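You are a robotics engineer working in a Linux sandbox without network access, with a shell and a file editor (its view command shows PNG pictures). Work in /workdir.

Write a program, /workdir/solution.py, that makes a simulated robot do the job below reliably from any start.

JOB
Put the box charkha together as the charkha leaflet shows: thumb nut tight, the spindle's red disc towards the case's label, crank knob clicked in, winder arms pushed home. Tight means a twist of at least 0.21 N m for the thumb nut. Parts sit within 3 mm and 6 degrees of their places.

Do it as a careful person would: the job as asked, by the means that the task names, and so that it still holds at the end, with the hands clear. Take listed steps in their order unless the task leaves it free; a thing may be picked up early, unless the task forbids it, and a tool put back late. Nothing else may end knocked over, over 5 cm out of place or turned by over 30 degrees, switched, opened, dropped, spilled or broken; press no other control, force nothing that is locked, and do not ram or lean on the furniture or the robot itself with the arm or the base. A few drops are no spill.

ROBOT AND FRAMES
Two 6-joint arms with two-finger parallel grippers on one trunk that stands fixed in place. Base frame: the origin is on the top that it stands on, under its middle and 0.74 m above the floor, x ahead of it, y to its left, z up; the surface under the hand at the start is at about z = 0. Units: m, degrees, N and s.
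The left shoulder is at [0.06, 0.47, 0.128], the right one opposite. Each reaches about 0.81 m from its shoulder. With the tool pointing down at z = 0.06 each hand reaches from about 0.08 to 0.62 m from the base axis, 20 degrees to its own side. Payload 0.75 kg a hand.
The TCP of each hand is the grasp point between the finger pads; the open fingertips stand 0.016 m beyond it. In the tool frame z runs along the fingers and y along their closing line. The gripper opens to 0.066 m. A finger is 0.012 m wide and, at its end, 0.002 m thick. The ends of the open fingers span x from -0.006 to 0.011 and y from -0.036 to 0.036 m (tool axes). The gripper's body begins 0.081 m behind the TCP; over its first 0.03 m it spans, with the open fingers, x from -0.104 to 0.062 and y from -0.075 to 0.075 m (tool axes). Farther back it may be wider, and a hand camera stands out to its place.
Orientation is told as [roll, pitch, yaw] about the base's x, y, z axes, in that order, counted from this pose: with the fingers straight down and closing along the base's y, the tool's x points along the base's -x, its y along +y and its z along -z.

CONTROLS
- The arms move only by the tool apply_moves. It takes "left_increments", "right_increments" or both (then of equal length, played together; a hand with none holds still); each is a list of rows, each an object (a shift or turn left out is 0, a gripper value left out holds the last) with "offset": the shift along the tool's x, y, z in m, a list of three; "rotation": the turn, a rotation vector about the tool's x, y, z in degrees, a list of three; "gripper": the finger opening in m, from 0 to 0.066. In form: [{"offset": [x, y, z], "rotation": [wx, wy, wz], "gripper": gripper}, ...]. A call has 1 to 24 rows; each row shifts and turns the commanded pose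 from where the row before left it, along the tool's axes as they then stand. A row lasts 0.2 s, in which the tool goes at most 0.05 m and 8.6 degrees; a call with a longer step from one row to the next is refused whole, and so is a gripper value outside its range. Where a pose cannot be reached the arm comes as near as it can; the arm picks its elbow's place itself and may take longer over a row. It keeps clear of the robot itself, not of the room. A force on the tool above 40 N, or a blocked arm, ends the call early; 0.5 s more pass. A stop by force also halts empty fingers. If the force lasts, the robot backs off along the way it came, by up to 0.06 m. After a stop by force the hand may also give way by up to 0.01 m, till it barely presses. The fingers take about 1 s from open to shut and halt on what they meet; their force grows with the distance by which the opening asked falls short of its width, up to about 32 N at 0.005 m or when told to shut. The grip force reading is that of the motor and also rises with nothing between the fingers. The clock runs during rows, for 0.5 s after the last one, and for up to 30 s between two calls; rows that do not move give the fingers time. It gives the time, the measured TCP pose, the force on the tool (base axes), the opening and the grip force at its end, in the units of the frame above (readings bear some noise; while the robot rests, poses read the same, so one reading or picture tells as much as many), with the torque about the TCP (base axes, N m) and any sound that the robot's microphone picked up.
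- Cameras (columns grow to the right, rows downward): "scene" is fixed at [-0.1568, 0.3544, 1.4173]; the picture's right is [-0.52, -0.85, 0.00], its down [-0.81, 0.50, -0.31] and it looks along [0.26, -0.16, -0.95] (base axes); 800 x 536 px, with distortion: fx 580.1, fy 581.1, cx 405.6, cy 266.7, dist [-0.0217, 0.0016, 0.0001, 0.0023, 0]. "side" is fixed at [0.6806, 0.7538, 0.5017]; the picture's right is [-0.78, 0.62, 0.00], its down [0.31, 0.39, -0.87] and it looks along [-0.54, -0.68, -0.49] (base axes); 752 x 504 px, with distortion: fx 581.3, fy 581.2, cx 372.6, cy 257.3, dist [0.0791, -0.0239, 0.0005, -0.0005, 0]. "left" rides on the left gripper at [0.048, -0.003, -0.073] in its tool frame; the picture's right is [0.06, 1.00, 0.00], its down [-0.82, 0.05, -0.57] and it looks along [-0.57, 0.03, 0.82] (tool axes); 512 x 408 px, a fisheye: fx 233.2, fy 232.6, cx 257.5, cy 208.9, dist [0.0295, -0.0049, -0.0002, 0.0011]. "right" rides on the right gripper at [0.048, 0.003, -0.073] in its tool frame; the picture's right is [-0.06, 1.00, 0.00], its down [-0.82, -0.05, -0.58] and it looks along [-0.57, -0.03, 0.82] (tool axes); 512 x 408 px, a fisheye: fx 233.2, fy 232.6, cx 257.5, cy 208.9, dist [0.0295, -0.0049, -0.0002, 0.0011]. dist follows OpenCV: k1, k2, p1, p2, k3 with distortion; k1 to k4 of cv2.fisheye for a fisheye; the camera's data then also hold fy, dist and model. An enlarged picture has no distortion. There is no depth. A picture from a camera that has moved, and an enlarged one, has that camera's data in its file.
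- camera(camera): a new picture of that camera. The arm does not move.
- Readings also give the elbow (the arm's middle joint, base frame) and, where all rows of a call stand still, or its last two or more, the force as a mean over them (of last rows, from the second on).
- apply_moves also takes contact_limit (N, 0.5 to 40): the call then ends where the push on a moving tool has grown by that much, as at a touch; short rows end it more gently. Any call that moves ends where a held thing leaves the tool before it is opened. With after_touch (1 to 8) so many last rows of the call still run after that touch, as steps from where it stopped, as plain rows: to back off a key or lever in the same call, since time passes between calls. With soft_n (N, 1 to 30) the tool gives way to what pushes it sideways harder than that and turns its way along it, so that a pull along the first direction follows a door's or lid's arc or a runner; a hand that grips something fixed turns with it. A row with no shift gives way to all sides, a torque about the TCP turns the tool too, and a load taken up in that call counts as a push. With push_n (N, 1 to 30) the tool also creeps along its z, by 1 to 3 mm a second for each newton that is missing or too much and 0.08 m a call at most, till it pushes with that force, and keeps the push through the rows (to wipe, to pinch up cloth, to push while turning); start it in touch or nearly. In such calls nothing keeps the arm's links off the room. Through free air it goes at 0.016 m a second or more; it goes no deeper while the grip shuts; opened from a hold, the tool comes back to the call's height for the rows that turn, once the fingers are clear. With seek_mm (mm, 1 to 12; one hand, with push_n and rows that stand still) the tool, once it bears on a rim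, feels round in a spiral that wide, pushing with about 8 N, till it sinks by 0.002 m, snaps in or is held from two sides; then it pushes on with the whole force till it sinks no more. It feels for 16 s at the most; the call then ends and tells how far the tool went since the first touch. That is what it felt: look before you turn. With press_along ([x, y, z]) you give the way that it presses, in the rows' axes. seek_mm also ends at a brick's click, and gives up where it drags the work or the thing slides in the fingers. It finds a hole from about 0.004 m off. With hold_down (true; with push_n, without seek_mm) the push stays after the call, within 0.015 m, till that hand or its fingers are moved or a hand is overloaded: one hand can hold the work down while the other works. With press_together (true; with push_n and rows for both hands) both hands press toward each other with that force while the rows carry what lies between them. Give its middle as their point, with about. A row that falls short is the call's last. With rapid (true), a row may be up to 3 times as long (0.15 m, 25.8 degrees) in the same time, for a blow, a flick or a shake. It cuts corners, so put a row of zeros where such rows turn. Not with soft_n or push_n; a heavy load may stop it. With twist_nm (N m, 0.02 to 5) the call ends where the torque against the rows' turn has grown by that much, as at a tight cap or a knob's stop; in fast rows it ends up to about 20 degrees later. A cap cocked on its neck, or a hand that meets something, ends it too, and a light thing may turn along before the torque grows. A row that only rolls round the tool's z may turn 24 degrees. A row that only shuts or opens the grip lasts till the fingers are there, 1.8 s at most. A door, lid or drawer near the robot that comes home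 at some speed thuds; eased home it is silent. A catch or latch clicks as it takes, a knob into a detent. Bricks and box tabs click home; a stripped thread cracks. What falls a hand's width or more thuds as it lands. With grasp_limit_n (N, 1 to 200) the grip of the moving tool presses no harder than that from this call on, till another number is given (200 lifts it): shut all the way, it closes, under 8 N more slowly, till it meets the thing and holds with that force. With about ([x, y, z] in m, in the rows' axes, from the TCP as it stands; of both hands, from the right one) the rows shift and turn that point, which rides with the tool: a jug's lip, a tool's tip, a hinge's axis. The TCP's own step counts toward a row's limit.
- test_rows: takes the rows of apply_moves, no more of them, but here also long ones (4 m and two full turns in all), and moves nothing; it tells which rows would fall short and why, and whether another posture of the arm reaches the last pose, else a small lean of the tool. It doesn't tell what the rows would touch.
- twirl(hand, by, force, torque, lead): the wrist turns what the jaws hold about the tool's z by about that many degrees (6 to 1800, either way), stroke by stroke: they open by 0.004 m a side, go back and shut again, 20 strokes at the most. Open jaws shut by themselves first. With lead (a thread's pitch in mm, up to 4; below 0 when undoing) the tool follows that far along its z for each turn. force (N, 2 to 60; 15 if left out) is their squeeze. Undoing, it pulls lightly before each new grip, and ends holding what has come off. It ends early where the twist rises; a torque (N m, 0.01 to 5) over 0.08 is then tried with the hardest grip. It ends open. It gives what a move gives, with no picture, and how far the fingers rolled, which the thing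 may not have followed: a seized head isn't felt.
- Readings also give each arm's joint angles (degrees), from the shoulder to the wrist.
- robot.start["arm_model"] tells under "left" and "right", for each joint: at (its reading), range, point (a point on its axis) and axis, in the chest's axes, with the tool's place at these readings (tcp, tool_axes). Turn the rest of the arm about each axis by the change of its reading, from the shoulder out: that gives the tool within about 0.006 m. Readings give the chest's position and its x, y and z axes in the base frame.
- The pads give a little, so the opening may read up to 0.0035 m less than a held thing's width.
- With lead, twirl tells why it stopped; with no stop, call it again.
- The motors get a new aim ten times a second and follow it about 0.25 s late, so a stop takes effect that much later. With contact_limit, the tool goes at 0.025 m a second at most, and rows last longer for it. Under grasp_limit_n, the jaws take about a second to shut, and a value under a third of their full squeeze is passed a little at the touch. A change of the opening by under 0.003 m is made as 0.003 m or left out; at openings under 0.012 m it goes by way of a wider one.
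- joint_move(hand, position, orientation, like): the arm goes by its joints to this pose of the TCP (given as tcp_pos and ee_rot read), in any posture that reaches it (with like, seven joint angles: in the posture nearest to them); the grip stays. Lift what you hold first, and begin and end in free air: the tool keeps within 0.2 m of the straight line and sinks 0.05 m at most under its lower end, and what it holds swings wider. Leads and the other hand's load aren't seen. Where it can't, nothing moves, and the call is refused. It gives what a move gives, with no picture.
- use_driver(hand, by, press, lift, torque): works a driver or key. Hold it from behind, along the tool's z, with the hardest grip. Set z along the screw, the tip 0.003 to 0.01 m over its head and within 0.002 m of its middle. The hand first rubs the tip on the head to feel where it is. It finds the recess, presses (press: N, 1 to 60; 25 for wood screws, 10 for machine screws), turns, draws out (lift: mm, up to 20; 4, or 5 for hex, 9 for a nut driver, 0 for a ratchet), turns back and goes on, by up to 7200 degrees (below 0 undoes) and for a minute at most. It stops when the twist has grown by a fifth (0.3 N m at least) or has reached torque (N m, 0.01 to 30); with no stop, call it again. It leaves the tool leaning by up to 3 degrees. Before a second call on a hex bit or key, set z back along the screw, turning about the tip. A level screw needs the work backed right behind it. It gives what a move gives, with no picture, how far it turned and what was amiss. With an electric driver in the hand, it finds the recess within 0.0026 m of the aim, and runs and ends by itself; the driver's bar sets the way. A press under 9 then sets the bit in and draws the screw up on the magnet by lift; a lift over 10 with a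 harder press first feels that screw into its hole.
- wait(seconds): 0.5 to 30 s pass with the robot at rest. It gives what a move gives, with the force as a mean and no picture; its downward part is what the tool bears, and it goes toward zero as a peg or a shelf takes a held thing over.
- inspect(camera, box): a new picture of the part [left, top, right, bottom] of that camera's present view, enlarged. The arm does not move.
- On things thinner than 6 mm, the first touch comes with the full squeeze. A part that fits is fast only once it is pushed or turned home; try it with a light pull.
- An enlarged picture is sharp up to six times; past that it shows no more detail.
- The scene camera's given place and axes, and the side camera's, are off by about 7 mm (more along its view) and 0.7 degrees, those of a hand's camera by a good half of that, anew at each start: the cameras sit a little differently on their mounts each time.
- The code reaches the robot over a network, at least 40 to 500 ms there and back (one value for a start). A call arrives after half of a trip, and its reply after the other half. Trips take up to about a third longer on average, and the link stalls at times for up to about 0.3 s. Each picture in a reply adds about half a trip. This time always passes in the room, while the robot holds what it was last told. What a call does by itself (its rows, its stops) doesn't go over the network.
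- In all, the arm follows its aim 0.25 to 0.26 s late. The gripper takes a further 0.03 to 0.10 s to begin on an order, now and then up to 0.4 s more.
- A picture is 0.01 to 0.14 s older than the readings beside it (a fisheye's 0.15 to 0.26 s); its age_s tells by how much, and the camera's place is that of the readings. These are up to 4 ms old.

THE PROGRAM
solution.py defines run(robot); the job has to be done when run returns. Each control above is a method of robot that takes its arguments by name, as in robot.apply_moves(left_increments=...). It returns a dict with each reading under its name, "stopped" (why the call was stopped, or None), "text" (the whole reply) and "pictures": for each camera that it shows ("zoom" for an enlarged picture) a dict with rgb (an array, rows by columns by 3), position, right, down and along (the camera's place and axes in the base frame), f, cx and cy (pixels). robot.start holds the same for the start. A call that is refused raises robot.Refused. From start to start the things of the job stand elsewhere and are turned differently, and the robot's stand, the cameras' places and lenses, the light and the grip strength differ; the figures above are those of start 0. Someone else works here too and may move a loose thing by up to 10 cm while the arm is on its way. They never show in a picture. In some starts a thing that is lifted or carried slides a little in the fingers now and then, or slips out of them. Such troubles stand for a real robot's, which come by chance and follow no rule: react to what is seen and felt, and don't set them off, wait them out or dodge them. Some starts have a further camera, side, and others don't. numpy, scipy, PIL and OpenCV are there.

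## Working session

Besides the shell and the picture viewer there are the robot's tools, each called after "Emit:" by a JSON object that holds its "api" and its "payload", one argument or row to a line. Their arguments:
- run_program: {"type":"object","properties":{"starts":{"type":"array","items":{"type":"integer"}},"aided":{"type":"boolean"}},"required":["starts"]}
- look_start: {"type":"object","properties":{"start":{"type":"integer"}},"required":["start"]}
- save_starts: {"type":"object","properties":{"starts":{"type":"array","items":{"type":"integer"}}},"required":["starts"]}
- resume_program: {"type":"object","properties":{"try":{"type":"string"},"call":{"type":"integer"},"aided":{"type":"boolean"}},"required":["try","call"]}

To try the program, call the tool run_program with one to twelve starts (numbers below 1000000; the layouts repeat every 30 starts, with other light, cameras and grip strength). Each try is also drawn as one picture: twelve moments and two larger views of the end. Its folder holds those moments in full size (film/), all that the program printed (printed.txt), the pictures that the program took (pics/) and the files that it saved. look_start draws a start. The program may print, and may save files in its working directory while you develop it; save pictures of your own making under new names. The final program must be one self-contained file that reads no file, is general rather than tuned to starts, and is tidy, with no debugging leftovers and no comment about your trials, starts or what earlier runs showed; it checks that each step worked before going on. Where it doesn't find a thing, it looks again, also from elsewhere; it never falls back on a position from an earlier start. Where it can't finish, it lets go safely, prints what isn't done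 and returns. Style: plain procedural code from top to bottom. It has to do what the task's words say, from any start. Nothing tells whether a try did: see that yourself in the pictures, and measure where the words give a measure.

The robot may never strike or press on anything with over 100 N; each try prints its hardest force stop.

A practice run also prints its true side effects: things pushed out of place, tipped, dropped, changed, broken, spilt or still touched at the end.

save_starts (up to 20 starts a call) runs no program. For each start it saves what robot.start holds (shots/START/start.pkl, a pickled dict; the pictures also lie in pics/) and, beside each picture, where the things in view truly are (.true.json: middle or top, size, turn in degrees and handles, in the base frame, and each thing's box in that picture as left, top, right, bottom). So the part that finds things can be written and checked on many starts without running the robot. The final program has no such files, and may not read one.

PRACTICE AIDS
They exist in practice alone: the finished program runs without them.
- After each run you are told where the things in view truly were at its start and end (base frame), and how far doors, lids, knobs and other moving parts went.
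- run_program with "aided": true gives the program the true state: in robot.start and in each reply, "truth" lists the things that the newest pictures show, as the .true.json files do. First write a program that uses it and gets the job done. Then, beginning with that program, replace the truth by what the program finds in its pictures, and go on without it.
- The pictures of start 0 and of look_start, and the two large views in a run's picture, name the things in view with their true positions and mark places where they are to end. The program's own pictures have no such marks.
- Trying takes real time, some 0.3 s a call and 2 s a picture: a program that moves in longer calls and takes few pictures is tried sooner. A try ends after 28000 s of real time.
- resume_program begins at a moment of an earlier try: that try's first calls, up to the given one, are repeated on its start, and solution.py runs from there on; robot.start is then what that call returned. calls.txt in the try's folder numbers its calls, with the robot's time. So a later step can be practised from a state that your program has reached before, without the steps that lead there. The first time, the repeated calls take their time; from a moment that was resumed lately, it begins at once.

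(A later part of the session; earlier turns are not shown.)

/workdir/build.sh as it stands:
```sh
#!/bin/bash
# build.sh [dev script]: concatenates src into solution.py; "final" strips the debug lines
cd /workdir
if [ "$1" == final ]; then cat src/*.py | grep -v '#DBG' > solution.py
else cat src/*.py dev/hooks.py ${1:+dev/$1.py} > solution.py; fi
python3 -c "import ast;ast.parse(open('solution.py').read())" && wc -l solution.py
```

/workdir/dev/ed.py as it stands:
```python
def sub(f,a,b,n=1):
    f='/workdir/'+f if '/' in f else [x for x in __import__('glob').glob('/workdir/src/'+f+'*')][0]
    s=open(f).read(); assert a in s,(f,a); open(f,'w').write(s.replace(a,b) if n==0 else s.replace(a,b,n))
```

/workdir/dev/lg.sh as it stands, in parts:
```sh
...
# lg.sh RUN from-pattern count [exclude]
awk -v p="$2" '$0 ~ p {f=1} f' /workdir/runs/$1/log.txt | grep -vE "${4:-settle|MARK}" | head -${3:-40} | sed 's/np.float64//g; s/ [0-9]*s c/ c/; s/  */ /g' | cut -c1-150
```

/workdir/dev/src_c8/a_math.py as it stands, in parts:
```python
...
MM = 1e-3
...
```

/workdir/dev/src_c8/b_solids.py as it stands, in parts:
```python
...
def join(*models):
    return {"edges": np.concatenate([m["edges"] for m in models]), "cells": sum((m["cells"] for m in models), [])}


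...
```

```bash
cd /workdir; grep "pushed\|swing\|SEATED crank" runs/030_start64/log.txt | sed 's/ [0-9]*s c/ c/; s/  */ /g' | cut -c1-100 | tr '\n' '|'; echo; for r in 028_start82 028_start83 028_start90 028_start65 028_start66 028_start67 028_start68 028_start69 028_start70 029_start93 030_start64; do echo -n "$r: "; awk '/MARK fetched/{k=$NF; k=$(NF-2); printf " %s", substr(k,1,4)} /slip on/{printf ":%.1f", $6} /  left /{printf "/%.1f", $5}' runs/$r/log.txt; echo; done
```

```text
[p54 c576] pushed 11 [-1.5 -0.6 12. ] [ 213.76 -103.95 64.97] []|[p54 c577] pushed 15 [-2.2 -2. 15. ] [ 212.45 -102.58 63.46] ['heard: snap']|[p54 c577] swing -15.23|[p54 c578] swing -1.93|[p57 c585] SEATED crank knob 0.63 [0. 0.08 1.05] [ 0.25 0.17 -0.59]|[p90 c719] swing 0.09|[p125 c813] swing 7.81|[p125 c814] swing -0.15|[p142 c855] swing 3.50|[p142 c856] swing 0.80|[p163 c1033] swing 1.67|[p174 c1053] SEATED crank knob 0.78 [-0. 0.62 -1.38] [0.31 0.17 0.28]|
028_start82:  hold:7.8 nut:6.7 spin:7.0 bush:7.1 bush:6.8 whee:1.2:3.7 whee:7.4 knob:1.7:6.0 hub:5.8 arm:6.8/0.6 arm:6.4/3.1/1.6/0.3 arm:7.3/-0.2 arm:4.3/3.6/-0.4
028_start83:  hold hold:6.7 nut:1.8:6.2 spin:6.4 bush:6.9 bush:6.8 whee:0.9:7.4 whee:7.0 knob:2.3:1.4:0.3:7.4 hub:2.3:6.5 arm:2.4:2.2:6.6/1.1 arm:0.4:0.8:1.0:7.6/0.4 arm:7.1/-0.2 arm
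028_start90:  hold:7.5 nut:7.0 spin:7.1 bush:6.6 bush:6.5 whee:7.6 whee:7.3 knob:-0.1:0.2:0.1:6.5 hub:6.6 arm:6.4/0.5 arm:7.0/1.2/0.5 arm:7.3/-2.3 arm:6.8/-0.2
028_start65:  hold:7.1 nut:6.9 spin:8.1 bush:5.4 bush:6.9 whee:11.5 whee:0.6:7.9 knob:0.0:5.4 hub:7.1 arm:7.0/-3.3 arm:7.5/-0.0 arm:7.1/0.2 arm:6.0/-0.2
028_start66:  hold:7.8 nut:7.3 spin:6.5 bush:6.6 bush bush:7.3 whee:5.6 whee:3.2:3.7 knob:1.4:1.2:1.3:5.8 hub:6.9 arm:6.2/-0.4 arm arm:6.3/-0.2 arm:4.0/-0.6 arm:7.5/-0.2
028_start67:  hold:7.3 nut:6.1 spin:7.5 bush:6.3 bush:7.2 whee:6.3 whee:7.5 knob:0.8:2.4:0.7:6.7 hub:6.1 arm:6.6/0.5 arm:6.0/0.2 arm:6.4/-2.5 arm:7.7/-0.0
028_start68:  hold:7.9 nut:0.7:7.9 spin:6.8 bush:6.8 bush:7.3 whee:8.1 whee:6.4 knob knob:7.5 hub:6.5 arm:6.8/0.7 arm:7.2/-0.8 arm:7.0/-0.2 arm:6.6/-0.5
028_start69:  hold:7.3 nut:6.9 spin:8.0 bush bush:6.8 bush:10.4 whee:5.8 whee:1.0:5.7 knob:0.4:6.5 hub:5.7 arm:4.0/1.9/-0.2 arm:7.8/0.8 arm:7.3/-0.7 arm:6.4/-0.4
028_start70:  hold:6.6 nut:7.6 spin:6.8 bush:7.0 bush:6.7 whee:1.4:8.4 whee:6.1 knob:7.1 hub:5.7 arm:5.2/0.7 arm:6.7/-0.3 arm:6.4/-0.5 arm:7.2/-0.3
029_start93:  arm:6.6/0.3 arm:7.0/-0.4 arm:7.1/-1.9 arm:7.0/-0.6
030_start64:  knob:0.8:0.7:0.6:6.9 hub:5.5 arm:1.3:6.3/0.5 arm:3.4:0.9:1.4:4.4/-0.5 arm:7.8/-0.3 arm:5.8/0.3
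```

```bash
cd /workdir; python3 - <<'EOF'
import re,glob,pickle,numpy as np
for r in sorted(glob.glob('runs/02[678]_*')+glob.glob('runs/030*')):
    on=False; out=[]
    for l in open(r+'/log.txt'):
        if 'MARK fetched' in l: on='knob' in l
        if on and 'slip on' in l: out.append('%.1f'%float(l.split()[5]))
    print(r[-2:],':'.join(out),end=' | ')
EOF
```

```text
40 0.3:0.8:0.5:1.4:0.5:-0.1:0.4:0.1:7.5 | 41 0.3:0.4:0.5:5.3 | 42 7.5 | 43 6.6 | 44 0.5:1.2:0.9:6.2 | 45 7.2 | 46 0.2:7.2 | 47  | 48 0.4:6.8 | 49 1.1:0.9:0.7:0.8:4.9 | 50 6.7 | 51 7.5 | 52 1.5:7.8 | 53 0.2:0.3:0.1:5.9 | 54 8.1 | 55 6.6 | 56 0.5:0.5:0.3:5.6 | 57 6.5 | 58 0.7:2.5:0.8:6.2 | 59  | 60 1.5:-0.1:-0.0:5.5 | 61 0.1:0.0:0.5:1.6:6.9 | 62 1.4:5.5 | 63  | 64 6.3 | 65 0.0:5.4 | 66 1.4:1.2:1.3:5.8 | 67 0.8:2.4:0.7:6.7 | 68 7.5 | 69 0.4:6.5 | 70 7.1 | 82 1.7:6.0 | 83 2.3:1.4:0.3:7.4 | 89  | 90 -0.1:0.2:0.1:6.5 | 93 5.7 | 64 0.8:0.7:0.6:6.9 | 
```

```bash
cd /workdir/dev; cat > e1.py <<'EOF'
from ed import sub
sub('m_','''        aim_off = (ahead * np.cross(M[:3, 1], s["out"]) + aside * M[:3, 1]) * MM
''','''        ahead += KNOB_LEAD * (thing["kind"] == "crank knob")
        aim_off = (ahead * np.cross(M[:3, 1], s["out"]) + aside * M[:3, 1]) * MM
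''')
sub('m_','''def peek(arm, hover, s):''','''KNOB_LEAD = -0.9  # mm: the knob's pin is aimed a little to the camera's side of its hole


def peek(arm, hover, s):''')
EOF
python3 e1.py; cd ..; ./build.sh x_full
```

```text
2535 solution.py
```

Emit:
{"api": "run_program", "payload": {
  "starts": [71,72,73,74,75,76,77,78,79,80,81,84]
}}

```text
start 71: the program ran to its end; ended at 984 s after 571 calls; force stops 0; side effects: none; picture: runs/031_start71/film.png
truly, at the start (base frame, m): brass bush middle [0.166, -0.069, 0.006], turned -95.0 degrees; brass bush middle [0.454, -0.176, 0.006], turned 150.0 degrees; large wheel middle [0.109, -0.218, 0.016], turned -174.0 degrees; small wheel middle [0.581, -0.251, 0.02], turned 83.0 degrees; spindle holder middle [0.476, 0.178, 0.023], turned -95.0 degrees; spindle middle [0.431, 0.023, 0.021], turned 177.0 degrees; winder hub middle [0.464, 0.37, 0.021], turned -172.0 degrees; winder arm middle [0.408, 0.27, 0.02], turned 10.0 degrees; winder arm middle [0.252, 0.305, 0.02], turned 151.0 degrees; winder arm middle [0.104, 0.203, 0.02], turned 115.0 degrees; winder arm middle [0.264, 0.382, 0.02], turned 11.0 degrees; crank knob middle [0.454, -0.113, 0.009], turned 89.0 degrees; thumb nut middle [0.424, -0.287, 0.009], turned 135.0 degrees; charkha case middle [0.3, 0.03, 0.043], turned -90.0 degrees; knob block middle [0.49, -0.095, 0.01], turned -90.0 degrees; spindle rest middle [0.43, 0.003, 0.013], turned -93.0 degrees
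truly, at the end (base frame, m): brass bush middle [0.166, -0.069, 0.006], turned -95.0 degrees; brass bush middle [0.454, -0.176, 0.006], turned 150.0 degrees; large wheel middle [0.109, -0.218, 0.016], turned -174.0 degrees; small wheel middle [0.581, -0.251, 0.02], turned 83.0 degrees; spindle holder middle [0.403, 0.142, 0.037], turned -90.0 degrees; spindle middle [0.431, 0.023, 0.021], turned 177.0 degrees; winder hub middle [0.464, 0.37, 0.021], turned -172.0 degrees; winder arm middle [0.408, 0.27, 0.02], turned 10.0 degrees; winder arm middle [0.252, 0.305, 0.02], turned 151.0 degrees; winder arm middle [0.104, 0.203, 0.02], turned 115.0 degrees; winder arm middle [0.264, 0.382, 0.02], turned 11.0 degrees; crank knob middle [0.454, -0.113, 0.009], turned 89.0 degrees; thumb nut middle [0.424, -0.287, 0.009], turned 135.0 degrees; dobby lag middle [0.335, -0.422, 0.009], turned 0.0 degrees; dobby lag middle [0.335, -0.478, 0.009], turned 0.0 degrees; dobby lag middle [0.335, -0.534, 0.009], turned 0.0 degrees
Mishap: the left hand was stopped on its way (stopped in row 4 (left hand): the held thing left the tool; the commanded pose is now the measured one)
Mishap: the spindle holder is not to be found
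Mishap: the spindle holder is not to be found
Mishap: the spindle holder is not to be found
Mishap: the spindle holder is not to be found
Mishap: the spindle holder is not to be found
Mishap: the spindle holder is not to be found
capped

start 72: the program ran to its end; ended at 398 s after 223 calls; force stops 0; side effects: bc spindle is still touched; picture: runs/031_start72/film.png
truly, at the start (base frame, m): brass bush middle [0.171, 0.121, 0.006], turned 133.0 degrees; brass bush middle [0.152, 0.017, 0.006], turned -79.0 degrees; large wheel middle [0.125, -0.235, 0.016], turned 66.0 degrees; small wheel middle [0.391, -0.29, 0.02], turned 175.0 degrees; spindle holder middle [0.427, 0.242, 0.023], turned -91.0 degrees; spindle middle [0.478, 0.088, 0.021], turned 166.0 degrees; winder hub middle [0.515, 0.459, 0.021], turned -71.0 degrees; winder arm middle [0.371, 0.338, 0.02], turned -43.0 degrees; winder arm middle [0.533, 0.346, 0.02], turned 42.0 degrees; winder arm middle [0.243, 0.399, 0.02], turned 108.0 degrees; winder arm middle [0.156, 0.26, 0.02], turned -80.0 degrees; crank knob middle [0.33, -0.179, 0.009], turned -155.0 degrees; thumb nut middle [0.398, -0.199, 0.009], turned 18.0 degrees; charkha case middle [0.3, 0.08, 0.043], turned -90.0 degrees; knob block middle [0.49, -0.045, 0.01], turned -90.0 degrees; spindle rest middle [0.474, 0.068, 0.013], turned -104.0 degrees
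truly, at the end (base frame, m): brass bush middle [0.171, 0.121, 0.006], turned 133.0 degrees; brass bush middle [0.152, 0.017, 0.006], turned -79.0 degrees; large wheel middle [0.125, -0.235, 0.016], turned 66.0 degrees; small wheel middle [0.391, -0.29, 0.02], turned 175.0 degrees; spindle holder middle [0.302, 0.21, 0.04], turned -91.0 degrees; spindle middle [0.477, 0.088, 0.045], turned 166.0 degrees; winder hub middle [0.515, 0.459, 0.021], turned -71.0 degrees; winder arm middle [0.371, 0.338, 0.02], turned -43.0 degrees; winder arm middle [0.533, 0.346, 0.02], turned 42.0 degrees; winder arm middle [0.243, 0.399, 0.02], turned 108.0 degrees; winder arm middle [0.156, 0.26, 0.02], turned -80.0 degrees; crank knob middle [0.33, -0.179, 0.009], turned -155.0 degrees; thumb nut middle [0.302, 0.188, 0.037], turned 115.0 degrees; spindle rest middle [0.472, 0.069, 0.013], turned -104.0 degrees; knob block middle [0.49, -0.045, 0.01], turned -90.0 degrees; charkha leaflet middle [0.641, 0.079, 0.133], turned -89.0 degrees
Mishap: the spindle sits badly in the fingers
Mishap: there is no place to put the spindle down
Mishap: there is no place to put the spindle down
Mishap: there is no place to put the spindle down
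Mishap: there is no place to put the spindle down
Mishap: there is no place to put the spindle down
Mishap: there is no place to put the spindle down
capped

start 73: the program ran to its end; ended at 1173 s after 832 calls; force stops 0; side effects: none; picture: runs/031_start73/film.png
truly, at the start (base frame, m): brass bush middle [0.152, -0.108, 0.006], turned 140.0 degrees; brass bush middle [0.436, -0.064, 0.006], turned 104.0 degrees; large wheel middle [0.223, -0.277, 0.016], turned 75.0 degrees; small wheel middle [0.37, -0.29, 0.02], turned -77.0 degrees; spindle holder middle [0.446, 0.195, 0.023], turned -89.0 degrees; spindle middle [0.427, 0.055, 0.021], turned 172.0 degrees; winder hub middle [0.481, 0.284, 0.021], turned 49.0 degrees; winder arm middle [0.467, 0.423, 0.02], turned -41.0 degrees; winder arm middle [0.128, 0.145, 0.02], turned 98.0 degrees; winder arm middle [0.22, 0.348, 0.02], turned 93.0 degrees; winder arm middle [0.321, 0.367, 0.02], turned 80.0 degrees; crank knob middle [0.189, -0.008, 0.009], turned -146.0 degrees; thumb nut middle [0.499, 0.012, 0.009], turned -102.0 degrees; charkha case middle [0.3, 0.03, 0.043], turned -90.0 degrees; knob block middle [0.49, -0.095, 0.01], turned -90.0 degrees; spindle rest middle [0.425, 0.035, 0.013], turned -98.0 degrees
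truly, at the end (base frame, m): brass bush middle [0.301, -0.073, 0.023], turned 140.0 degrees; brass bush middle [0.305, 0.054, 0.023], turned 139.0 degrees; large wheel middle [0.301, -0.073, 0.045], turned -142.0 degrees; small wheel middle [0.304, 0.054, 0.049], turned 111.0 degrees; spindle holder middle [0.307, 0.161, 0.04], turned -91.0 degrees; spindle middle [0.289, 0.188, 0.052], turned -91.0 degrees; winder hub middle [0.305, 0.054, 0.09], turned -1.0 degrees; winder arm middle [0.304, 0.002, 0.111], turned -91.0 degrees; winder arm middle [0.253, 0.055, 0.111], turned 177.0 degrees; winder arm middle [0.305, 0.105, 0.111], turned 89.0 degrees; winder arm middle [0.357, 0.052, 0.111], turned -3.0 degrees; crank knob middle [0.263, -0.102, 0.052], turned -78.0 degrees; thumb nut middle [0.307, 0.14, 0.037], turned -142.0 degrees; dobby lag middle [0.335, -0.422, 0.009], turned 0.0 degrees; dobby lag middle [0.335, -0.478, 0.009], turned 0.0 degrees; dobby lag middle [0.335, -0.534, 0.009], turned 0.0 degrees
The charkha is put together.

start 74: the program ran to its end; ended at 956 s after 706 calls; force stops 0; side effects: none; picture: runs/031_start74/film.png
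truly, at the start (base frame, m): brass bush middle [0.158, 0.079, 0.006], turned 163.0 degrees; brass bush middle [0.243, -0.192, 0.006], turned -85.0 degrees; large wheel middle [0.108, -0.241, 0.016], turned -138.0 degrees; small wheel middle [0.451, -0.205, 0.02], turned -8.0 degrees; spindle holder middle [0.469, 0.229, 0.023], turned 97.0 degrees; spindle middle [0.429, 0.033, 0.021], turned 168.0 degrees; winder hub middle [0.497, 0.374, 0.021], turned -169.0 degrees; winder arm middle [0.234, 0.354, 0.02], turned -140.0 degrees; winder arm middle [0.345, 0.478, 0.02], turned -178.0 degrees; winder arm middle [0.303, 0.347, 0.02], turned 101.0 degrees; winder arm middle [0.381, 0.357, 0.02], turned -151.0 degrees; crank knob middle [0.191, -0.078, 0.009], turned 8.0 degrees; thumb nut middle [0.167, 0.003, 0.009], turned 130.0 degrees; charkha case middle [0.3, 0.08, 0.043], turned -90.0 degrees; spindle rest middle [0.425, 0.013, 0.013], turned -102.0 degrees; knob block middle [0.49, -0.045, 0.01], turned -90.0 degrees
truly, at the end (base frame, m): brass bush middle [0.3, 0.102, 0.023], turned 119.0 degrees; brass bush middle [0.3, -0.025, 0.023], turned -87.0 degrees; large wheel middle [0.3, -0.025, 0.045], turned -139.0 degrees; small wheel middle [0.3, 0.102, 0.049], turned 39.0 degrees; spindle holder middle [0.3, 0.209, 0.04], turned -90.0 degrees; spindle middle [0.281, 0.235, 0.052], turned -90.0 degrees; winder hub middle [0.3, 0.102, 0.09], turned 90.0 degrees; winder arm middle [0.3, 0.05, 0.111], turned -90.0 degrees; winder arm middle [0.355, 0.1, 0.111], turned -3.0 degrees; winder arm middle [0.248, 0.102, 0.111], turned 180.0 degrees; winder arm middle [0.301, 0.154, 0.111], turned 89.0 degrees; crank knob middle [0.264, -0.056, 0.052], turned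 -17.0 degrees; thumb nut middle [0.3, 0.188, 0.037], turned 176.0 degrees; dobby lag middle [0.335, -0.428, 0.009], turned 0.0 degrees; dobby lag middle [0.335, -0.484, 0.009], turned 0.0 degrees; dobby lag middle [0.335, -0.372, 0.009], turned 0.0 degrees
The charkha is put together.

start 75: the program ran to its end; ended at 1108 s after 686 calls; force stops 0; side effects: none; picture: runs/031_start75/film.png
truly, at the start (base frame, m): brass bush middle [0.141, -0.016, 0.006], turned 61.0 degrees; brass bush middle [0.383, 0.041, 0.006], turned 12.0 degrees; large wheel middle [0.082, -0.268, 0.016], turned 50.0 degrees; small wheel middle [0.255, -0.313, 0.02], turned -25.0 degrees; spindle holder middle [0.434, 0.179, 0.023], turned -87.0 degrees; spindle middle [0.443, 0.058, 0.021], turned 180.0 degrees; winder hub middle [0.397, 0.292, 0.021], turned 90.0 degrees; winder arm middle [0.082, -0.078, 0.02], turned -107.0 degrees; winder arm middle [0.011, 0.121, 0.02], turned -148.0 degrees; winder arm middle [0.493, 0.335, 0.02], turned 40.0 degrees; winder arm middle [0.272, 0.325, 0.02], turned 58.0 degrees; crank knob middle [0.383, -0.077, 0.009], turned -77.0 degrees; thumb nut middle [0.389, -0.166, 0.009], turned 5.0 degrees; knob block middle [0.411, -0.055, 0.01], turned -81.0 degrees; charkha case middle [0.25, 0.03, 0.043], turned -90.0 degrees; spindle rest middle [0.443, 0.038, 0.013], turned -90.0 degrees
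truly, at the end (base frame, m): brass bush middle [0.251, -0.074, 0.023], turned 154.0 degrees; brass bush middle [0.253, 0.053, 0.023], turned 8.0 degrees; large wheel middle [0.251, -0.074, 0.045], turned -138.0 degrees; small wheel middle [0.253, 0.053, 0.049], turned -143.0 degrees; spindle holder middle [0.254, 0.162, 0.04], turned -91.0 degrees; spindle middle [0.235, 0.187, 0.052], turned -91.0 degrees; winder hub middle [0.252, 0.053, 0.09], turned 1.0 degrees; winder arm middle [0.253, 0.001, 0.111], turned -90.0 degrees; winder arm middle [0.304, 0.053, 0.111], turned -1.0 degrees; winder arm middle [0.201, 0.052, 0.111], turned -179.0 degrees; winder arm middle [0.251, 0.105, 0.111], turned 91.0 degrees; crank knob middle [0.216, -0.106, 0.052], turned -61.0 degrees; thumb nut middle [0.254, 0.139, 0.037], turned 25.0 degrees; dobby lag middle [0.285, -0.478, 0.009], turned 0.0 degrees; dobby lag middle [0.285, -0.422, 0.009], turned 0.0 degrees; dobby lag middle [0.285, -0.534, 0.009], turned 0.0 degrees
The charkha is put together.

start 76: the program ran to its end; ended at 1352 s after 969 calls; force stops 0; side effects: none; picture: runs/031_start76/film.png
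truly, at the start (base frame, m): brass bush middle [0.527, -0.227, 0.006], turned -118.0 degrees; brass bush middle [0.061, -0.046, 0.006], turned 173.0 degrees; large wheel middle [0.111, -0.299, 0.016], turned 52.0 degrees; small wheel middle [0.382, -0.327, 0.02], turned -132.0 degrees; spindle holder middle [0.43, 0.226, 0.023], turned 78.0 degrees; spindle middle [0.415, 0.096, 0.021], turned -170.0 degrees; winder hub middle [0.494, 0.34, 0.021], turned -11.0 degrees; winder arm middle [0.05, 0.284, 0.02], turned -97.0 degrees; winder arm middle [0.104, 0.12, 0.02], turned 59.0 degrees; winder arm middle [0.099, 0.242, 0.02], turned -97.0 degrees; winder arm middle [0.176, 0.309, 0.02], turned 133.0 degrees; crank knob middle [0.452, -0.175, 0.009], turned 7.0 degrees; thumb nut middle [0.335, -0.222, 0.009], turned -3.0 degrees; knob block middle [0.44, -0.095, 0.01], turned -90.0 degrees; spindle rest middle [0.418, 0.076, 0.013], turned -80.0 degrees; charkha case middle [0.25, 0.03, 0.043], turned -90.0 degrees
truly, at the end (base frame, m): brass bush middle [0.252, 0.053, 0.023], turned -68.0 degrees; brass bush middle [0.25, -0.073, 0.023], turned -169.0 degrees; large wheel middle [0.251, -0.073, 0.045], turned -139.0 degrees; small wheel middle [0.252, 0.054, 0.049], turned 126.0 degrees; spindle holder middle [0.252, 0.162, 0.04], turned -91.0 degrees; spindle middle [0.232, 0.188, 0.052], turned -90.0 degrees; winder hub middle [0.251, 0.054, 0.09], turned 1.0 degrees; winder arm middle [0.199, 0.053, 0.111], turned -179.0 degrees; winder arm middle [0.305, 0.053, 0.111], turned -2.0 degrees; winder arm middle [0.251, 0.002, 0.111], turned -90.0 degrees; winder arm middle [0.249, 0.106, 0.111], turned 93.0 degrees; crank knob middle [0.214, -0.104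, 0.052], turned -43.0 degrees; thumb nut middle [0.253, 0.14, 0.037], turned -8.0 degrees; dobby lag middle [0.285, -0.478, 0.009], turned 0.0 degrees; dobby lag middle [0.285, -0.422, 0.009], turned 0.0 degrees; dobby lag middle [0.285, -0.534, 0.009], turned 0.0 degrees
Mishap: the thumb nut sits askew in the fingers
Mishap: the winder arm does not sit where it should
The charkha is put together.

start 77: the program ran to its end; ended at 1366 s after 896 calls; force stops 0; side effects: none; picture: runs/031_start77/film.png
truly, at the start (base frame, m): brass bush middle [0.345, -0.338, 0.006], turned -110.0 degrees; brass bush middle [0.377, -0.123, 0.006], turned -136.0 degrees; large wheel middle [0.124, -0.296, 0.016], turned -54.0 degrees; small wheel middle [0.409, -0.202, 0.02], turned -173.0 degrees; spindle holder middle [0.054, 0.149, 0.023], turned 126.0 degrees; spindle middle [0.409, 0.055, 0.021], turned 156.0 degrees; winder hub middle [0.308, 0.297, 0.021], turned 75.0 degrees; winder arm middle [0.448, 0.292, 0.02], turned -68.0 degrees; winder arm middle [0.24, 0.374, 0.02], turned 9.0 degrees; winder arm middle [0.329, 0.451, 0.02], turned 160.0 degrees; winder arm middle [0.018, 0.266, 0.02], turned 88.0 degrees; crank knob middle [0.455, 0.181, 0.009], turned 43.0 degrees; thumb nut middle [0.495, -0.263, 0.009], turned -86.0 degrees; spindle rest middle [0.401, 0.036, 0.013], turned -114.0 degrees; knob block middle [0.44, -0.095, 0.01], turned -90.0 degrees; charkha case middle [0.25, 0.03, 0.043], turned -90.0 degrees
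truly, at the end (base frame, m): brass bush middle [0.251, -0.075, 0.023], turned -97.0 degrees; brass bush middle [0.254, 0.053, 0.023], turned -93.0 degrees; large wheel middle [0.251, -0.075, 0.045], turned -141.0 degrees; small wheel middle [0.253, 0.052, 0.049], turned 67.0 degrees; spindle holder middle [0.255, 0.16, 0.04], turned -91.0 degrees; spindle middle [0.236, 0.186, 0.052], turned -91.0 degrees; winder hub middle [0.253, 0.052, 0.09], turned -3.0 degrees; winder arm middle [0.305, 0.05, 0.111], turned -3.0 degrees; winder arm middle [0.25, 0.001, 0.111], turned -93.0 degrees; winder arm middle [0.201, 0.055, 0.111], turned 177.0 degrees; winder arm middle [0.256, 0.104, 0.111], turned 87.0 degrees; crank knob middle [0.214, -0.105, 0.052], turned 44.0 degrees; thumb nut middle [0.255, 0.138, 0.037], turned 25.0 degrees; dobby lag middle [0.285, -0.478, 0.009], turned 0.0 degrees; dobby lag middle [0.285, -0.422, 0.009], turned 0.0 degrees; dobby lag middle [0.285, -0.534, 0.009], turned 0.0 degrees
Mishap: the thumb nut sits askew in the fingers
The charkha is put together.

start 78: the program ran to its end; ended at 1455 s after 854 calls; force stops 0; side effects: none; picture: runs/031_start78/film.png
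truly, at the start (base frame, m): brass bush middle [0.414, -0.038, 0.006], turned -102.0 degrees; brass bush middle [0.512, 0.161, 0.006], turned -168.0 degrees; large wheel middle [0.223, -0.254, 0.016], turned -20.0 degrees; small wheel middle [0.517, -0.254, 0.02], turned -121.0 degrees; spindle holder middle [0.453, 0.248, 0.023], turned 144.0 degrees; spindle middle [0.449, 0.116, 0.021], turned 166.0 degrees; winder hub middle [0.399, 0.38, 0.021], turned 133.0 degrees; winder arm middle [0.286, 0.437, 0.02], turned -65.0 degrees; winder arm middle [0.196, 0.332, 0.02], turned -100.0 degrees; winder arm middle [0.073, 0.24, 0.02], turned 119.0 degrees; winder arm middle [0.475, 0.459, 0.02], turned 149.0 degrees; crank knob middle [0.512, -0.127, 0.009], turned -57.0 degrees; thumb nut middle [0.342, -0.266, 0.009], turned -97.0 degrees; charkha case middle [0.3, 0.08, 0.043], turned -90.0 degrees; spindle rest middle [0.444, 0.097, 0.013], turned -104.0 degrees; knob block middle [0.49, -0.045, 0.01], turned -90.0 degrees
truly, at the end (base frame, m): brass bush middle [0.301, -0.025, 0.023], turned -91.0 degrees; brass bush middle [0.302, 0.103, 0.023], turned -132.0 degrees; large wheel middle [0.301, -0.024, 0.045], turned -140.0 degrees; small wheel middle [0.302, 0.103, 0.049], turned -86.0 degrees; spindle holder middle [0.303, 0.21, 0.04], turned -91.0 degrees; spindle middle [0.283, 0.237, 0.052], turned -90.0 degrees; winder hub middle [0.302, 0.103, 0.09], turned 91.0 degrees; winder arm middle [0.303, 0.051, 0.111], turned -89.0 degrees; winder arm middle [0.354, 0.103, 0.111], turned 0.0 degrees; winder arm middle [0.25, 0.102, 0.111], turned -180.0 degrees; winder arm middle [0.3, 0.155, 0.111], turned 93.0 degrees; crank knob middle [0.264,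 -0.055, 0.052], turned -52.0 degrees; thumb nut middle [0.303, 0.189, 0.037], turned -54.0 degrees; dobby lag middle [0.335, -0.428, 0.009], turned 0.0 degrees; dobby lag middle [0.335, -0.484, 0.009], turned 0.0 degrees; dobby lag middle [0.335, -0.372, 0.009], turned 0.0 degrees
Mishap: the thumb nut sits askew in the fingers
Mishap: the winder hub is not seen clearly
The charkha is put together.

start 79: the program ran to its end; ended at 1116 s after 806 calls; force stops 0; side effects: none; picture: runs/031_start79/film.png
truly, at the start (base frame, m): brass bush middle [0.156, 0.067, 0.006], turned 5.0 degrees; brass bush middle [0.557, -0.274, 0.006], turned -142.0 degrees; large wheel middle [0.227, -0.232, 0.016], turned 164.0 degrees; small wheel middle [0.44, -0.216, 0.02], turned -86.0 degrees; spindle holder middle [0.455, 0.231, 0.023], turned -64.0 degrees; spindle middle [0.462, 0.094, 0.021], turned -163.0 degrees; winder hub middle [0.472, 0.37, 0.021], turned 146.0 degrees; winder arm middle [0.203, 0.4, 0.02], turned 25.0 degrees; winder arm middle [0.299, 0.362, 0.02], turned -107.0 degrees; winder arm middle [0.123, 0.224, 0.02], turned -138.0 degrees; winder arm middle [0.357, 0.349, 0.02], turned 89.0 degrees; crank knob middle [0.401, -0.125, 0.009], turned -155.0 degrees; thumb nut middle [0.451, -0.113, 0.009], turned -146.0 degrees; knob block middle [0.49, -0.045, 0.01], turned -90.0 degrees; charkha case middle [0.3, 0.08, 0.043], turned -90.0 degrees; spindle rest middle [0.469, 0.075, 0.013], turned -73.0 degrees
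truly, at the end (base frame, m): brass bush middle [0.3, 0.102, 0.023], turned -71.0 degrees; brass bush middle [0.3, -0.024, 0.023], turned -99.0 degrees; large wheel middle [0.3, -0.024, 0.045], turned -139.0 degrees; small wheel middle [0.3, 0.103, 0.049], turned -37.0 degrees; spindle holder middle [0.299, 0.21, 0.04], turned -90.0 degrees; spindle middle [0.28, 0.236, 0.052], turned -90.0 degrees; winder hub middle [0.3, 0.103, 0.09], turned 91.0 degrees; winder arm middle [0.352, 0.104, 0.111], turned 1.0 degrees; winder arm middle [0.301, 0.051, 0.111], turned -88.0 degrees; winder arm middle [0.248, 0.103, 0.111], turned 179.0 degrees; winder arm middle [0.298, 0.155, 0.111], turned 92.0 degrees; crank knob middle [0.264, -0.055, 0.052], turned -52.0 degrees; thumb nut middle [0.3, 0.189, 0.037], turned -137.0 degrees; dobby lag middle [0.335, -0.428, 0.009], turned 0.0 degrees; dobby lag middle [0.335, -0.484, 0.009], turned 0.0 degrees; dobby lag middle [0.335, -0.372, 0.009], turned 0.0 degrees
The charkha is put together.

start 80: the program ran to its end; ended at 1141 s after 866 calls; force stops 0; side effects: none; picture: runs/031_start80/film.png
truly, at the start (base frame, m): brass bush middle [0.379, -0.088, 0.006], turned -54.0 degrees; brass bush middle [0.46, 0.13, 0.006], turned -95.0 degrees; large wheel middle [0.174, -0.288, 0.016], turned 125.0 degrees; small wheel middle [0.477, -0.28, 0.02], turned 31.0 degrees; spindle holder middle [0.302, 0.293, 0.023], turned 34.0 degrees; spindle middle [0.386, 0.163, 0.021], turned 176.0 degrees; winder hub middle [0.428, 0.399, 0.021], turned 25.0 degrees; winder arm middle [0.174, 0.327, 0.02], turned -66.0 degrees; winder arm middle [0.288, 0.387, 0.02], turned 178.0 degrees; winder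 arm middle [0.043, 0.291, 0.02], turned 178.0 degrees; winder arm middle [0.088, 0.104, 0.02], turned 137.0 degrees; crank knob middle [0.451, -0.036, 0.009], turned 55.0 degrees; thumb nut middle [0.133, 0.019, 0.009], turned -148.0 degrees; charkha case middle [0.25, 0.03, 0.043], turned -90.0 degrees; spindle rest middle [0.386, 0.143, 0.013], turned -94.0 degrees; knob block middle [0.44, -0.095, 0.01], turned -90.0 degrees
truly, at the end (base frame, m): brass bush middle [0.251, -0.073, 0.023], turned -40.0 degrees; brass bush middle [0.253, 0.054, 0.023], turned 7.0 degrees; large wheel middle [0.251, -0.073, 0.045], turned -139.0 degrees; small wheel middle [0.253, 0.054, 0.049], turned -56.0 degrees; spindle holder middle [0.254, 0.162, 0.04], turned -91.0 degrees; spindle middle [0.234, 0.188, 0.052], turned -90.0 degrees; winder hub middle [0.253, 0.053, 0.09], turned -89.0 degrees; winder arm middle [0.254, 0.001, 0.111], turned -89.0 degrees; winder arm middle [0.307, 0.052, 0.111], turned -2.0 degrees; winder arm middle [0.201, 0.054, 0.111], turned 179.0 degrees; winder arm middle [0.252, 0.105, 0.111], turned 92.0 degrees; crank knob middle [0.215, -0.104, 0.052], turned -27.0 degrees; thumb nut middle [0.254, 0.14, 0.037], turned -33.0 degrees; dobby lag middle [0.285, -0.478, 0.009], turned 0.0 degrees; dobby lag middle [0.285, -0.422, 0.009], turned 0.0 degrees; dobby lag middle [0.285, -0.534, 0.009], turned 0.0 degrees
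Mishap: the left hand was stopped (stopped in row 4 (left hand): the held thing left the tool; the commanded pose is now the measured one)
Mishap: the left hand was stopped on its way (stopped in row 6 (left hand): the held thing left the tool; the commanded pose is now the measured one)
Mishap: the left hand was stopped on its way (stopped in row 10 (left hand): the held thing left the tool; the commanded pose is now the measured one)
The charkha is put together.

start 81: the program ran to its end; ended at 1125 s after 940 calls; force stops 0; side effects: none; picture: runs/031_start81/film.png
truly, at the start (base frame, m): brass bush middle [0.493, 0.015, 0.006], turned 41.0 degrees; brass bush middle [0.487, 0.065, 0.006], turned 120.0 degrees; large wheel middle [0.249, -0.222, 0.016], turned 169.0 degrees; small wheel middle [0.498, -0.268, 0.02], turned 69.0 degrees; spindle holder middle [0.438, 0.286, 0.023], turned 176.0 degrees; spindle middle [0.458, 0.156, 0.021], turned 171.0 degrees; winder hub middle [0.403, 0.456, 0.021], turned -176.0 degrees; winder arm middle [0.346, 0.361, 0.02], turned -84.0 degrees; winder arm middle [0.164, 0.292, 0.02], turned 179.0 degrees; winder arm middle [0.575, 0.407, 0.02], turned -66.0 degrees; winder arm middle [0.208, 0.411, 0.02], turned 90.0 degrees; crank knob middle [0.441, -0.043, 0.009], turned 112.0 degrees; thumb nut middle [0.429, -0.112, 0.009], turned -156.0 degrees; knob block middle [0.49, -0.045, 0.01], turned -90.0 degrees; charkha case middle [0.3, 0.08, 0.043], turned -90.0 degrees; spindle rest middle [0.455, 0.136, 0.013], turned -99.0 degrees
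truly, at the end (base frame, m): brass bush middle [0.3, -0.024, 0.023], turned -5.0 degrees; brass bush middle [0.301, 0.103, 0.023], turned 89.0 degrees; large wheel middle [0.3, -0.023, 0.045], turned -140.0 degrees; small wheel middle [0.302, 0.103, 0.049], turned 114.0 degrees; spindle holder middle [0.302, 0.211, 0.04], turned -90.0 degrees; spindle middle [0.283, 0.237, 0.052], turned -90.0 degrees; winder hub middle [0.302, 0.104, 0.09], turned 89.0 degrees; winder arm middle [0.353, 0.103, 0.111], turned -1.0 degrees; winder arm middle [0.301, 0.156, 0.111], turned 91.0 degrees; winder arm middle [0.25, 0.104, 0.111], turned 179.0 degrees; winder arm middle [0.302, 0.051, 0.111], turned -89.0 degrees; crank knob middle [0.263, -0.054, 0.052], turned -49.0 degrees; thumb nut middle [0.302, 0.189, 0.037], turned -161.0 degrees; dobby lag middle [0.335, -0.428, 0.009], turned 0.0 degrees; dobby lag middle [0.335, -0.484, 0.009], turned 0.0 degrees; dobby lag middle [0.335, -0.372, 0.009], turned 0.0 degrees
The charkha is put together.

start 84: the program ran to its end; ended at 1302 s after 710 calls; force stops 0; side effects: none; picture: runs/031_start84/film.png
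truly, at the start (base frame, m): brass bush middle [0.387, -0.148, 0.006], turned -123.0 degrees; brass bush middle [0.398, -0.255, 0.006], turned -62.0 degrees; large wheel middle [0.071, -0.235, 0.016], turned -169.0 degrees; small wheel middle [0.26, -0.332, 0.02], turned -98.0 degrees; spindle holder middle [0.407, 0.213, 0.023], turned -129.0 degrees; spindle middle [0.405, 0.061, 0.021], turned 154.0 degrees; winder hub middle [0.48, 0.43, 0.021], turned 23.0 degrees; winder arm middle [0.119, 0.053, 0.02], turned 97.0 degrees; winder arm middle [0.35, 0.4, 0.02], turned -41.0 degrees; winder arm middle [0.186, 0.28, 0.02], turned 11.0 degrees; winder arm middle [0.45, 0.31, 0.02], turned 8.0 degrees; crank knob middle [0.372, -0.051, 0.009], turned -54.0 degrees; thumb nut middle [0.193, -0.203, 0.009], turned -64.0 degrees; knob block middle [0.44, -0.095, 0.01], turned -90.0 degrees; charkha case middle [0.25, 0.03, 0.043], turned -90.0 degrees; spindle rest middle [0.397, 0.043, 0.013], turned -116.0 degrees
truly, at the end (base frame, m): brass bush middle [0.25, 0.054, 0.023], turned -77.0 degrees; brass bush middle [0.25, -0.074, 0.023], turned -34.0 degrees; large wheel middle [0.25, -0.074, 0.045], turned -142.0 degrees; small wheel middle [0.25, 0.053, 0.049], turned 174.0 degrees; spindle holder middle [0.25, 0.161, 0.04], turned -90.0 degrees; spindle middle [0.231, 0.187, 0.052], turned -90.0 degrees; winder hub middle [0.25, 0.053, 0.09], turned -90.0 degrees; winder arm middle [0.25, 0.001, 0.111], turned -89.0 degrees; winder arm middle [0.25, 0.105, 0.111], turned 90.0 degrees; winder arm middle [0.302, 0.053, 0.111], turned 0.0 degrees; winder arm middle [0.198, 0.053, 0.111], turned -180.0 degrees; crank knob middle [0.213, -0.103, 0.052],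 turned -17.0 degrees; thumb nut middle [0.25, 0.139, 0.037], turned -87.0 degrees; dobby lag middle [0.285, -0.478, 0.009], turned 0.0 degrees; dobby lag middle [0.285, -0.422, 0.009], turned 0.0 degrees; dobby lag middle [0.285, -0.534, 0.009], turned 0.0 degrees
The charkha is put together.
```

```bash
cd /workdir; for s in 74 76 80; do echo "== $s"; awk '/MARK fetched/{k=$(NF-2); if(k=="arm") printf "\narm"} k=="arm"&&/slip on/{printf " on:%.1f", $6} k=="arm"&&/  home /{printf " home:%.1f", $5; for(i=NF-2;i<=NF;i++) printf " %s",$i} /  left /{printf " left:%.1f", $5} /SEATED winder arm/{printf " S(%s %s %s)", $7,$8,$9} /TROUBLE/{printf " T"}' runs/031_start$s/log.txt | grep arm; done; tail -12 runs/031_start72/log.txt | head -3; grep -A16 "plan spindle [0-9]" runs/031_start72/log.txt | grep -v "settle" | sed 's/ [0-9]*s c/ c/; s/  */ /g' | cut -c1-140
```

```text
== 74
arm on:7.0 home:-0.8 [-2.1 5.8 0.3] left:0.2 S(0.71 [ 0.8)
arm on:6.7 home:-1.3 4. 1. ] left:-0.3 S(0.76 [ 0.29)
arm on:6.5 home:0.9 6.2 -3.9 -0.2] left:0.8 S(0.84 [ 2.2)
arm on:6.9 home:-2.4 3.9 -7.1 0.5] left:-0.1 S(0.77 [-2.32 0.) S(0.74 [-0.71 -0.) S(0.83 [-1.08 -0.) S(0.80 [ 1.34) S(0.73 [-0.99 0.)
== 76
arm on:6.8 home:-1.9 [-0.9 6.1 -0.6] left:-1.7 S(0.79 [ 0.3)
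arm on:7.0 home:-0.2 -4.7 0. ] left:-0.7 S(0.76 [ 1.28)
arm on:8.1 home:-2.1 2.1 -7.9 -0.1] left:0.2 S(0.79 [-2.18 0.)
arm on:6.4 home:0.2 [-4.5 3.1 -0.8] left:0.6 S(0.82 [ 2.72) S(0.83 [ 2.47) T
arm on:6.0 home:-2.2 [-4.2 -8.5 -0.5] left:-0.3 S(0.83 [ 0.18) S(0.69 [-0.24 -0.) S(0.82 [ 0.77) S(0.80 [-1.06 0.) S(0.87 [-0.99 -0.)
== 80
arm on:6.4 home:-1.2 [-2. 7.6 1.3] left:-0.2 S(0.66 [ 0.85)
arm on:0.7 on:5.2 home:-1.6 [-4. 4.2 -1.8] left:-0.4 S(0.85 [-0.13 0.)
arm on:7.1 home:1.0 -3.1 0. ] left:1.4 home:-0.1 6.1 -4.4 -0.2] left:-0.5 S(0.77 [ 2.56) S(0.86 [-0.47 0.)
arm on:7.9 home:-2.5 2.9 -8.9 1.3] left:0.1 S(0.81 [-2.4 -0.) S(0.86 [-0.74 -0.) S(0.82 [0.73 0.) S(0.78 [-1.12 0.) S(0.82 [-0.25 0.)
[p59 839s c219] TROUBLE there is no place to put the spindle down
[p59 839s c219] MARK trouble cpu 52
[p59 841s c220] TROUBLE there is no place to put the spindle down
[p57 c208] plan spindle 0.28 left goal width 13.50 depth 0.00 least 3.00 tilt 0.00
[p58 c211] look spindle [1.64 0.83 1.05 0.53 1.56 0.84] [ 0.48 -1.7 -0.73] [0.44 1.07 0.05]
[p58 c213] at grasp [ 0.17 -2.41 3.27]
[p59 c217] grip spindle 0.73 [-0.04 0.99 -0.47] [ 0.12 -0.6 0.04] w 11.20
[p59 c217] MARK fetched spindle cpu 52
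[p59 c217] TROUBLE the spindle sits badly in the fingers
[p59 c217] MARK trouble cpu 52
[p59 c218] TROUBLE there is no place to put the spindle down
[p59 c218] MARK trouble cpu 52
[p59 c219] TROUBLE there is no place to put the spindle down
[p59 c219] MARK trouble cpu 52
[p59 c220] TROUBLE there is no place to put the spindle down
[p59 c220] MARK trouble cpu 52
[p59 c221] TROUBLE there is no place to put the spindle down
[p59 c221] MARK trouble cpu 52
[p59 c222] TROUBLE there is no place to put the spindle down
```

```bash
cd /workdir; ls runs/031_start74 | grep -v "^ck_" | head -20; ls runs/031_start74/film | head -20
```

```text
calls.txt
film
film.png
fits.pks
log.txt
pics
printed.txt
replies.txt
solution.py
views.pks
00_0s.png
01_34s.png
02_62s.png
03_133s.png
04_169s.png
05_237s.png
06_297s.png
07_415s.png
08_513s.png
09_720s.png
10_842s.png
11_956s.png
```

```bash
cd /workdir; grep -B3 -A12 "home 0.9" runs/031_start74/log.txt | grep -v settle | sed 's/ [0-9]*s c/ c/; s/  */ /g' | cut -c1-140 | tail -15; echo; grep -A16 "home 0.9[0-9]\|home 1.0[0-9]" runs/031_start80/log.txt | grep -v settle | sed 's/ [0-9]*s c/ c/; s/  */ /g' | cut -c1-140 | tail -17
```

```text
[p166 c524] change [-0.27 0.16 -0.31] [-0.3 -0.14 -0.27]
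[p166 c525] slip on 6.48 [10.82 -0.54 0.65] [ 3.3 -3.3 1.3]
[p166 c526] home 0.95 [0.96 2.34 1.67] [ 6.2 -3.9 -0.2]
[p168 c529] grip winder arm 0.75 [-0.09 0. 0.25] [ 0.01 0.01 -0.03] w 10.80
[p168 c529] case 0.98 [-0.22 -0.24 -0.18] [-0.06 0.02 -0.01]
[p169 c530] part winder hub 0.69 [-0.17 -0.15 0.32] [0.2 0.45 2.05]
[p169 c530] left 0.76
[p169 c530] swing 1.49
[p170 c534] case 0.92 [ 0.04 -0.09 0.13] [-0.03 -0.02 0.08]
[p171 c535] part winder hub 0.97 [ 0.21 0.34 -0.61] [-0.01 -0.41 0.58]
[p172 c536] part winder arm 0.63 [ 3.09 -1.5 -0.35] [ 0.16 0.33 -2.66]
[p172 c536] part winder arm 0.84 [-1.74 -1.78 -1.12] [-0.06 3.05 -2.99]
[p172 c536] part winder arm 0.85 [-6.73 -2.03 -1.06] [-0.07 3.12 -3. ]
[p172 c536] part winder arm 0.53 [-4.67 -2.73 -1.12] [-2.24 1.57 -2.9 ]
[p172 c536] part winder arm 0.47 [-4.71 -2.39 -1.16] [ 0.57 1.92 -2.95]

[p204 c755] home 1.03 [1.02 1.78 1.9 ] [ 4.5 -3.1 0. ]
[p206 c758] grip winder arm 0.70 [-0.07 -0.01 0.26] [ 0.01 0.06 -0.11] w 10.90
[p206 c758] case 0.99 [-0.26 -0.39 -0.33] [-0.07 0.02 -0.03]
[p207 c759] part winder hub 0.61 [-0.37 0.69 0.25] [0.23 0.02 2.33]
[p207 c759] left 1.41
[p207 c760] home -0.06 [-0.15 2.25 1.49] [ 6.1 -4.4 -0.2]
[p209 c763] grip winder arm 0.68 [-0.06 0.02 0.05] [-0.16 0.05 -0.46] w 11.20
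[p209 c763] case 0.98 [-0.21 -0.24 -0.04] [-0.03 0.03 0.06]
[p210 c764] part winder hub 0.71 [0.1 0.58 0.16] [0.24 0.54 2.31]
[p210 c764] left -0.50
[p210 c764] swing 4.59
[p210 c765] swing 0.93
[p211 c769] case 0.93 [ 0.29 0.47 -0.06] [-0.06 -0.04 0.03]
[p212 c770] part winder hub 0.94 [ 0.18 -1.37 -0.52] [-0.14 -0.29 1.63]
[p213 c771] part winder arm 0.64 [ 2.27 -1.42 -0.4 ] [ 0.16 0.43 -2.63]
[p213 c771] part winder arm 0.77 [-1.4 -1.65 -1.05] [-0.15 1.83 -2.84]
[p213 c771] part winder arm 0.80 [-7.41 -1.79 -1.03] [-0.13 3. -2.87]
```

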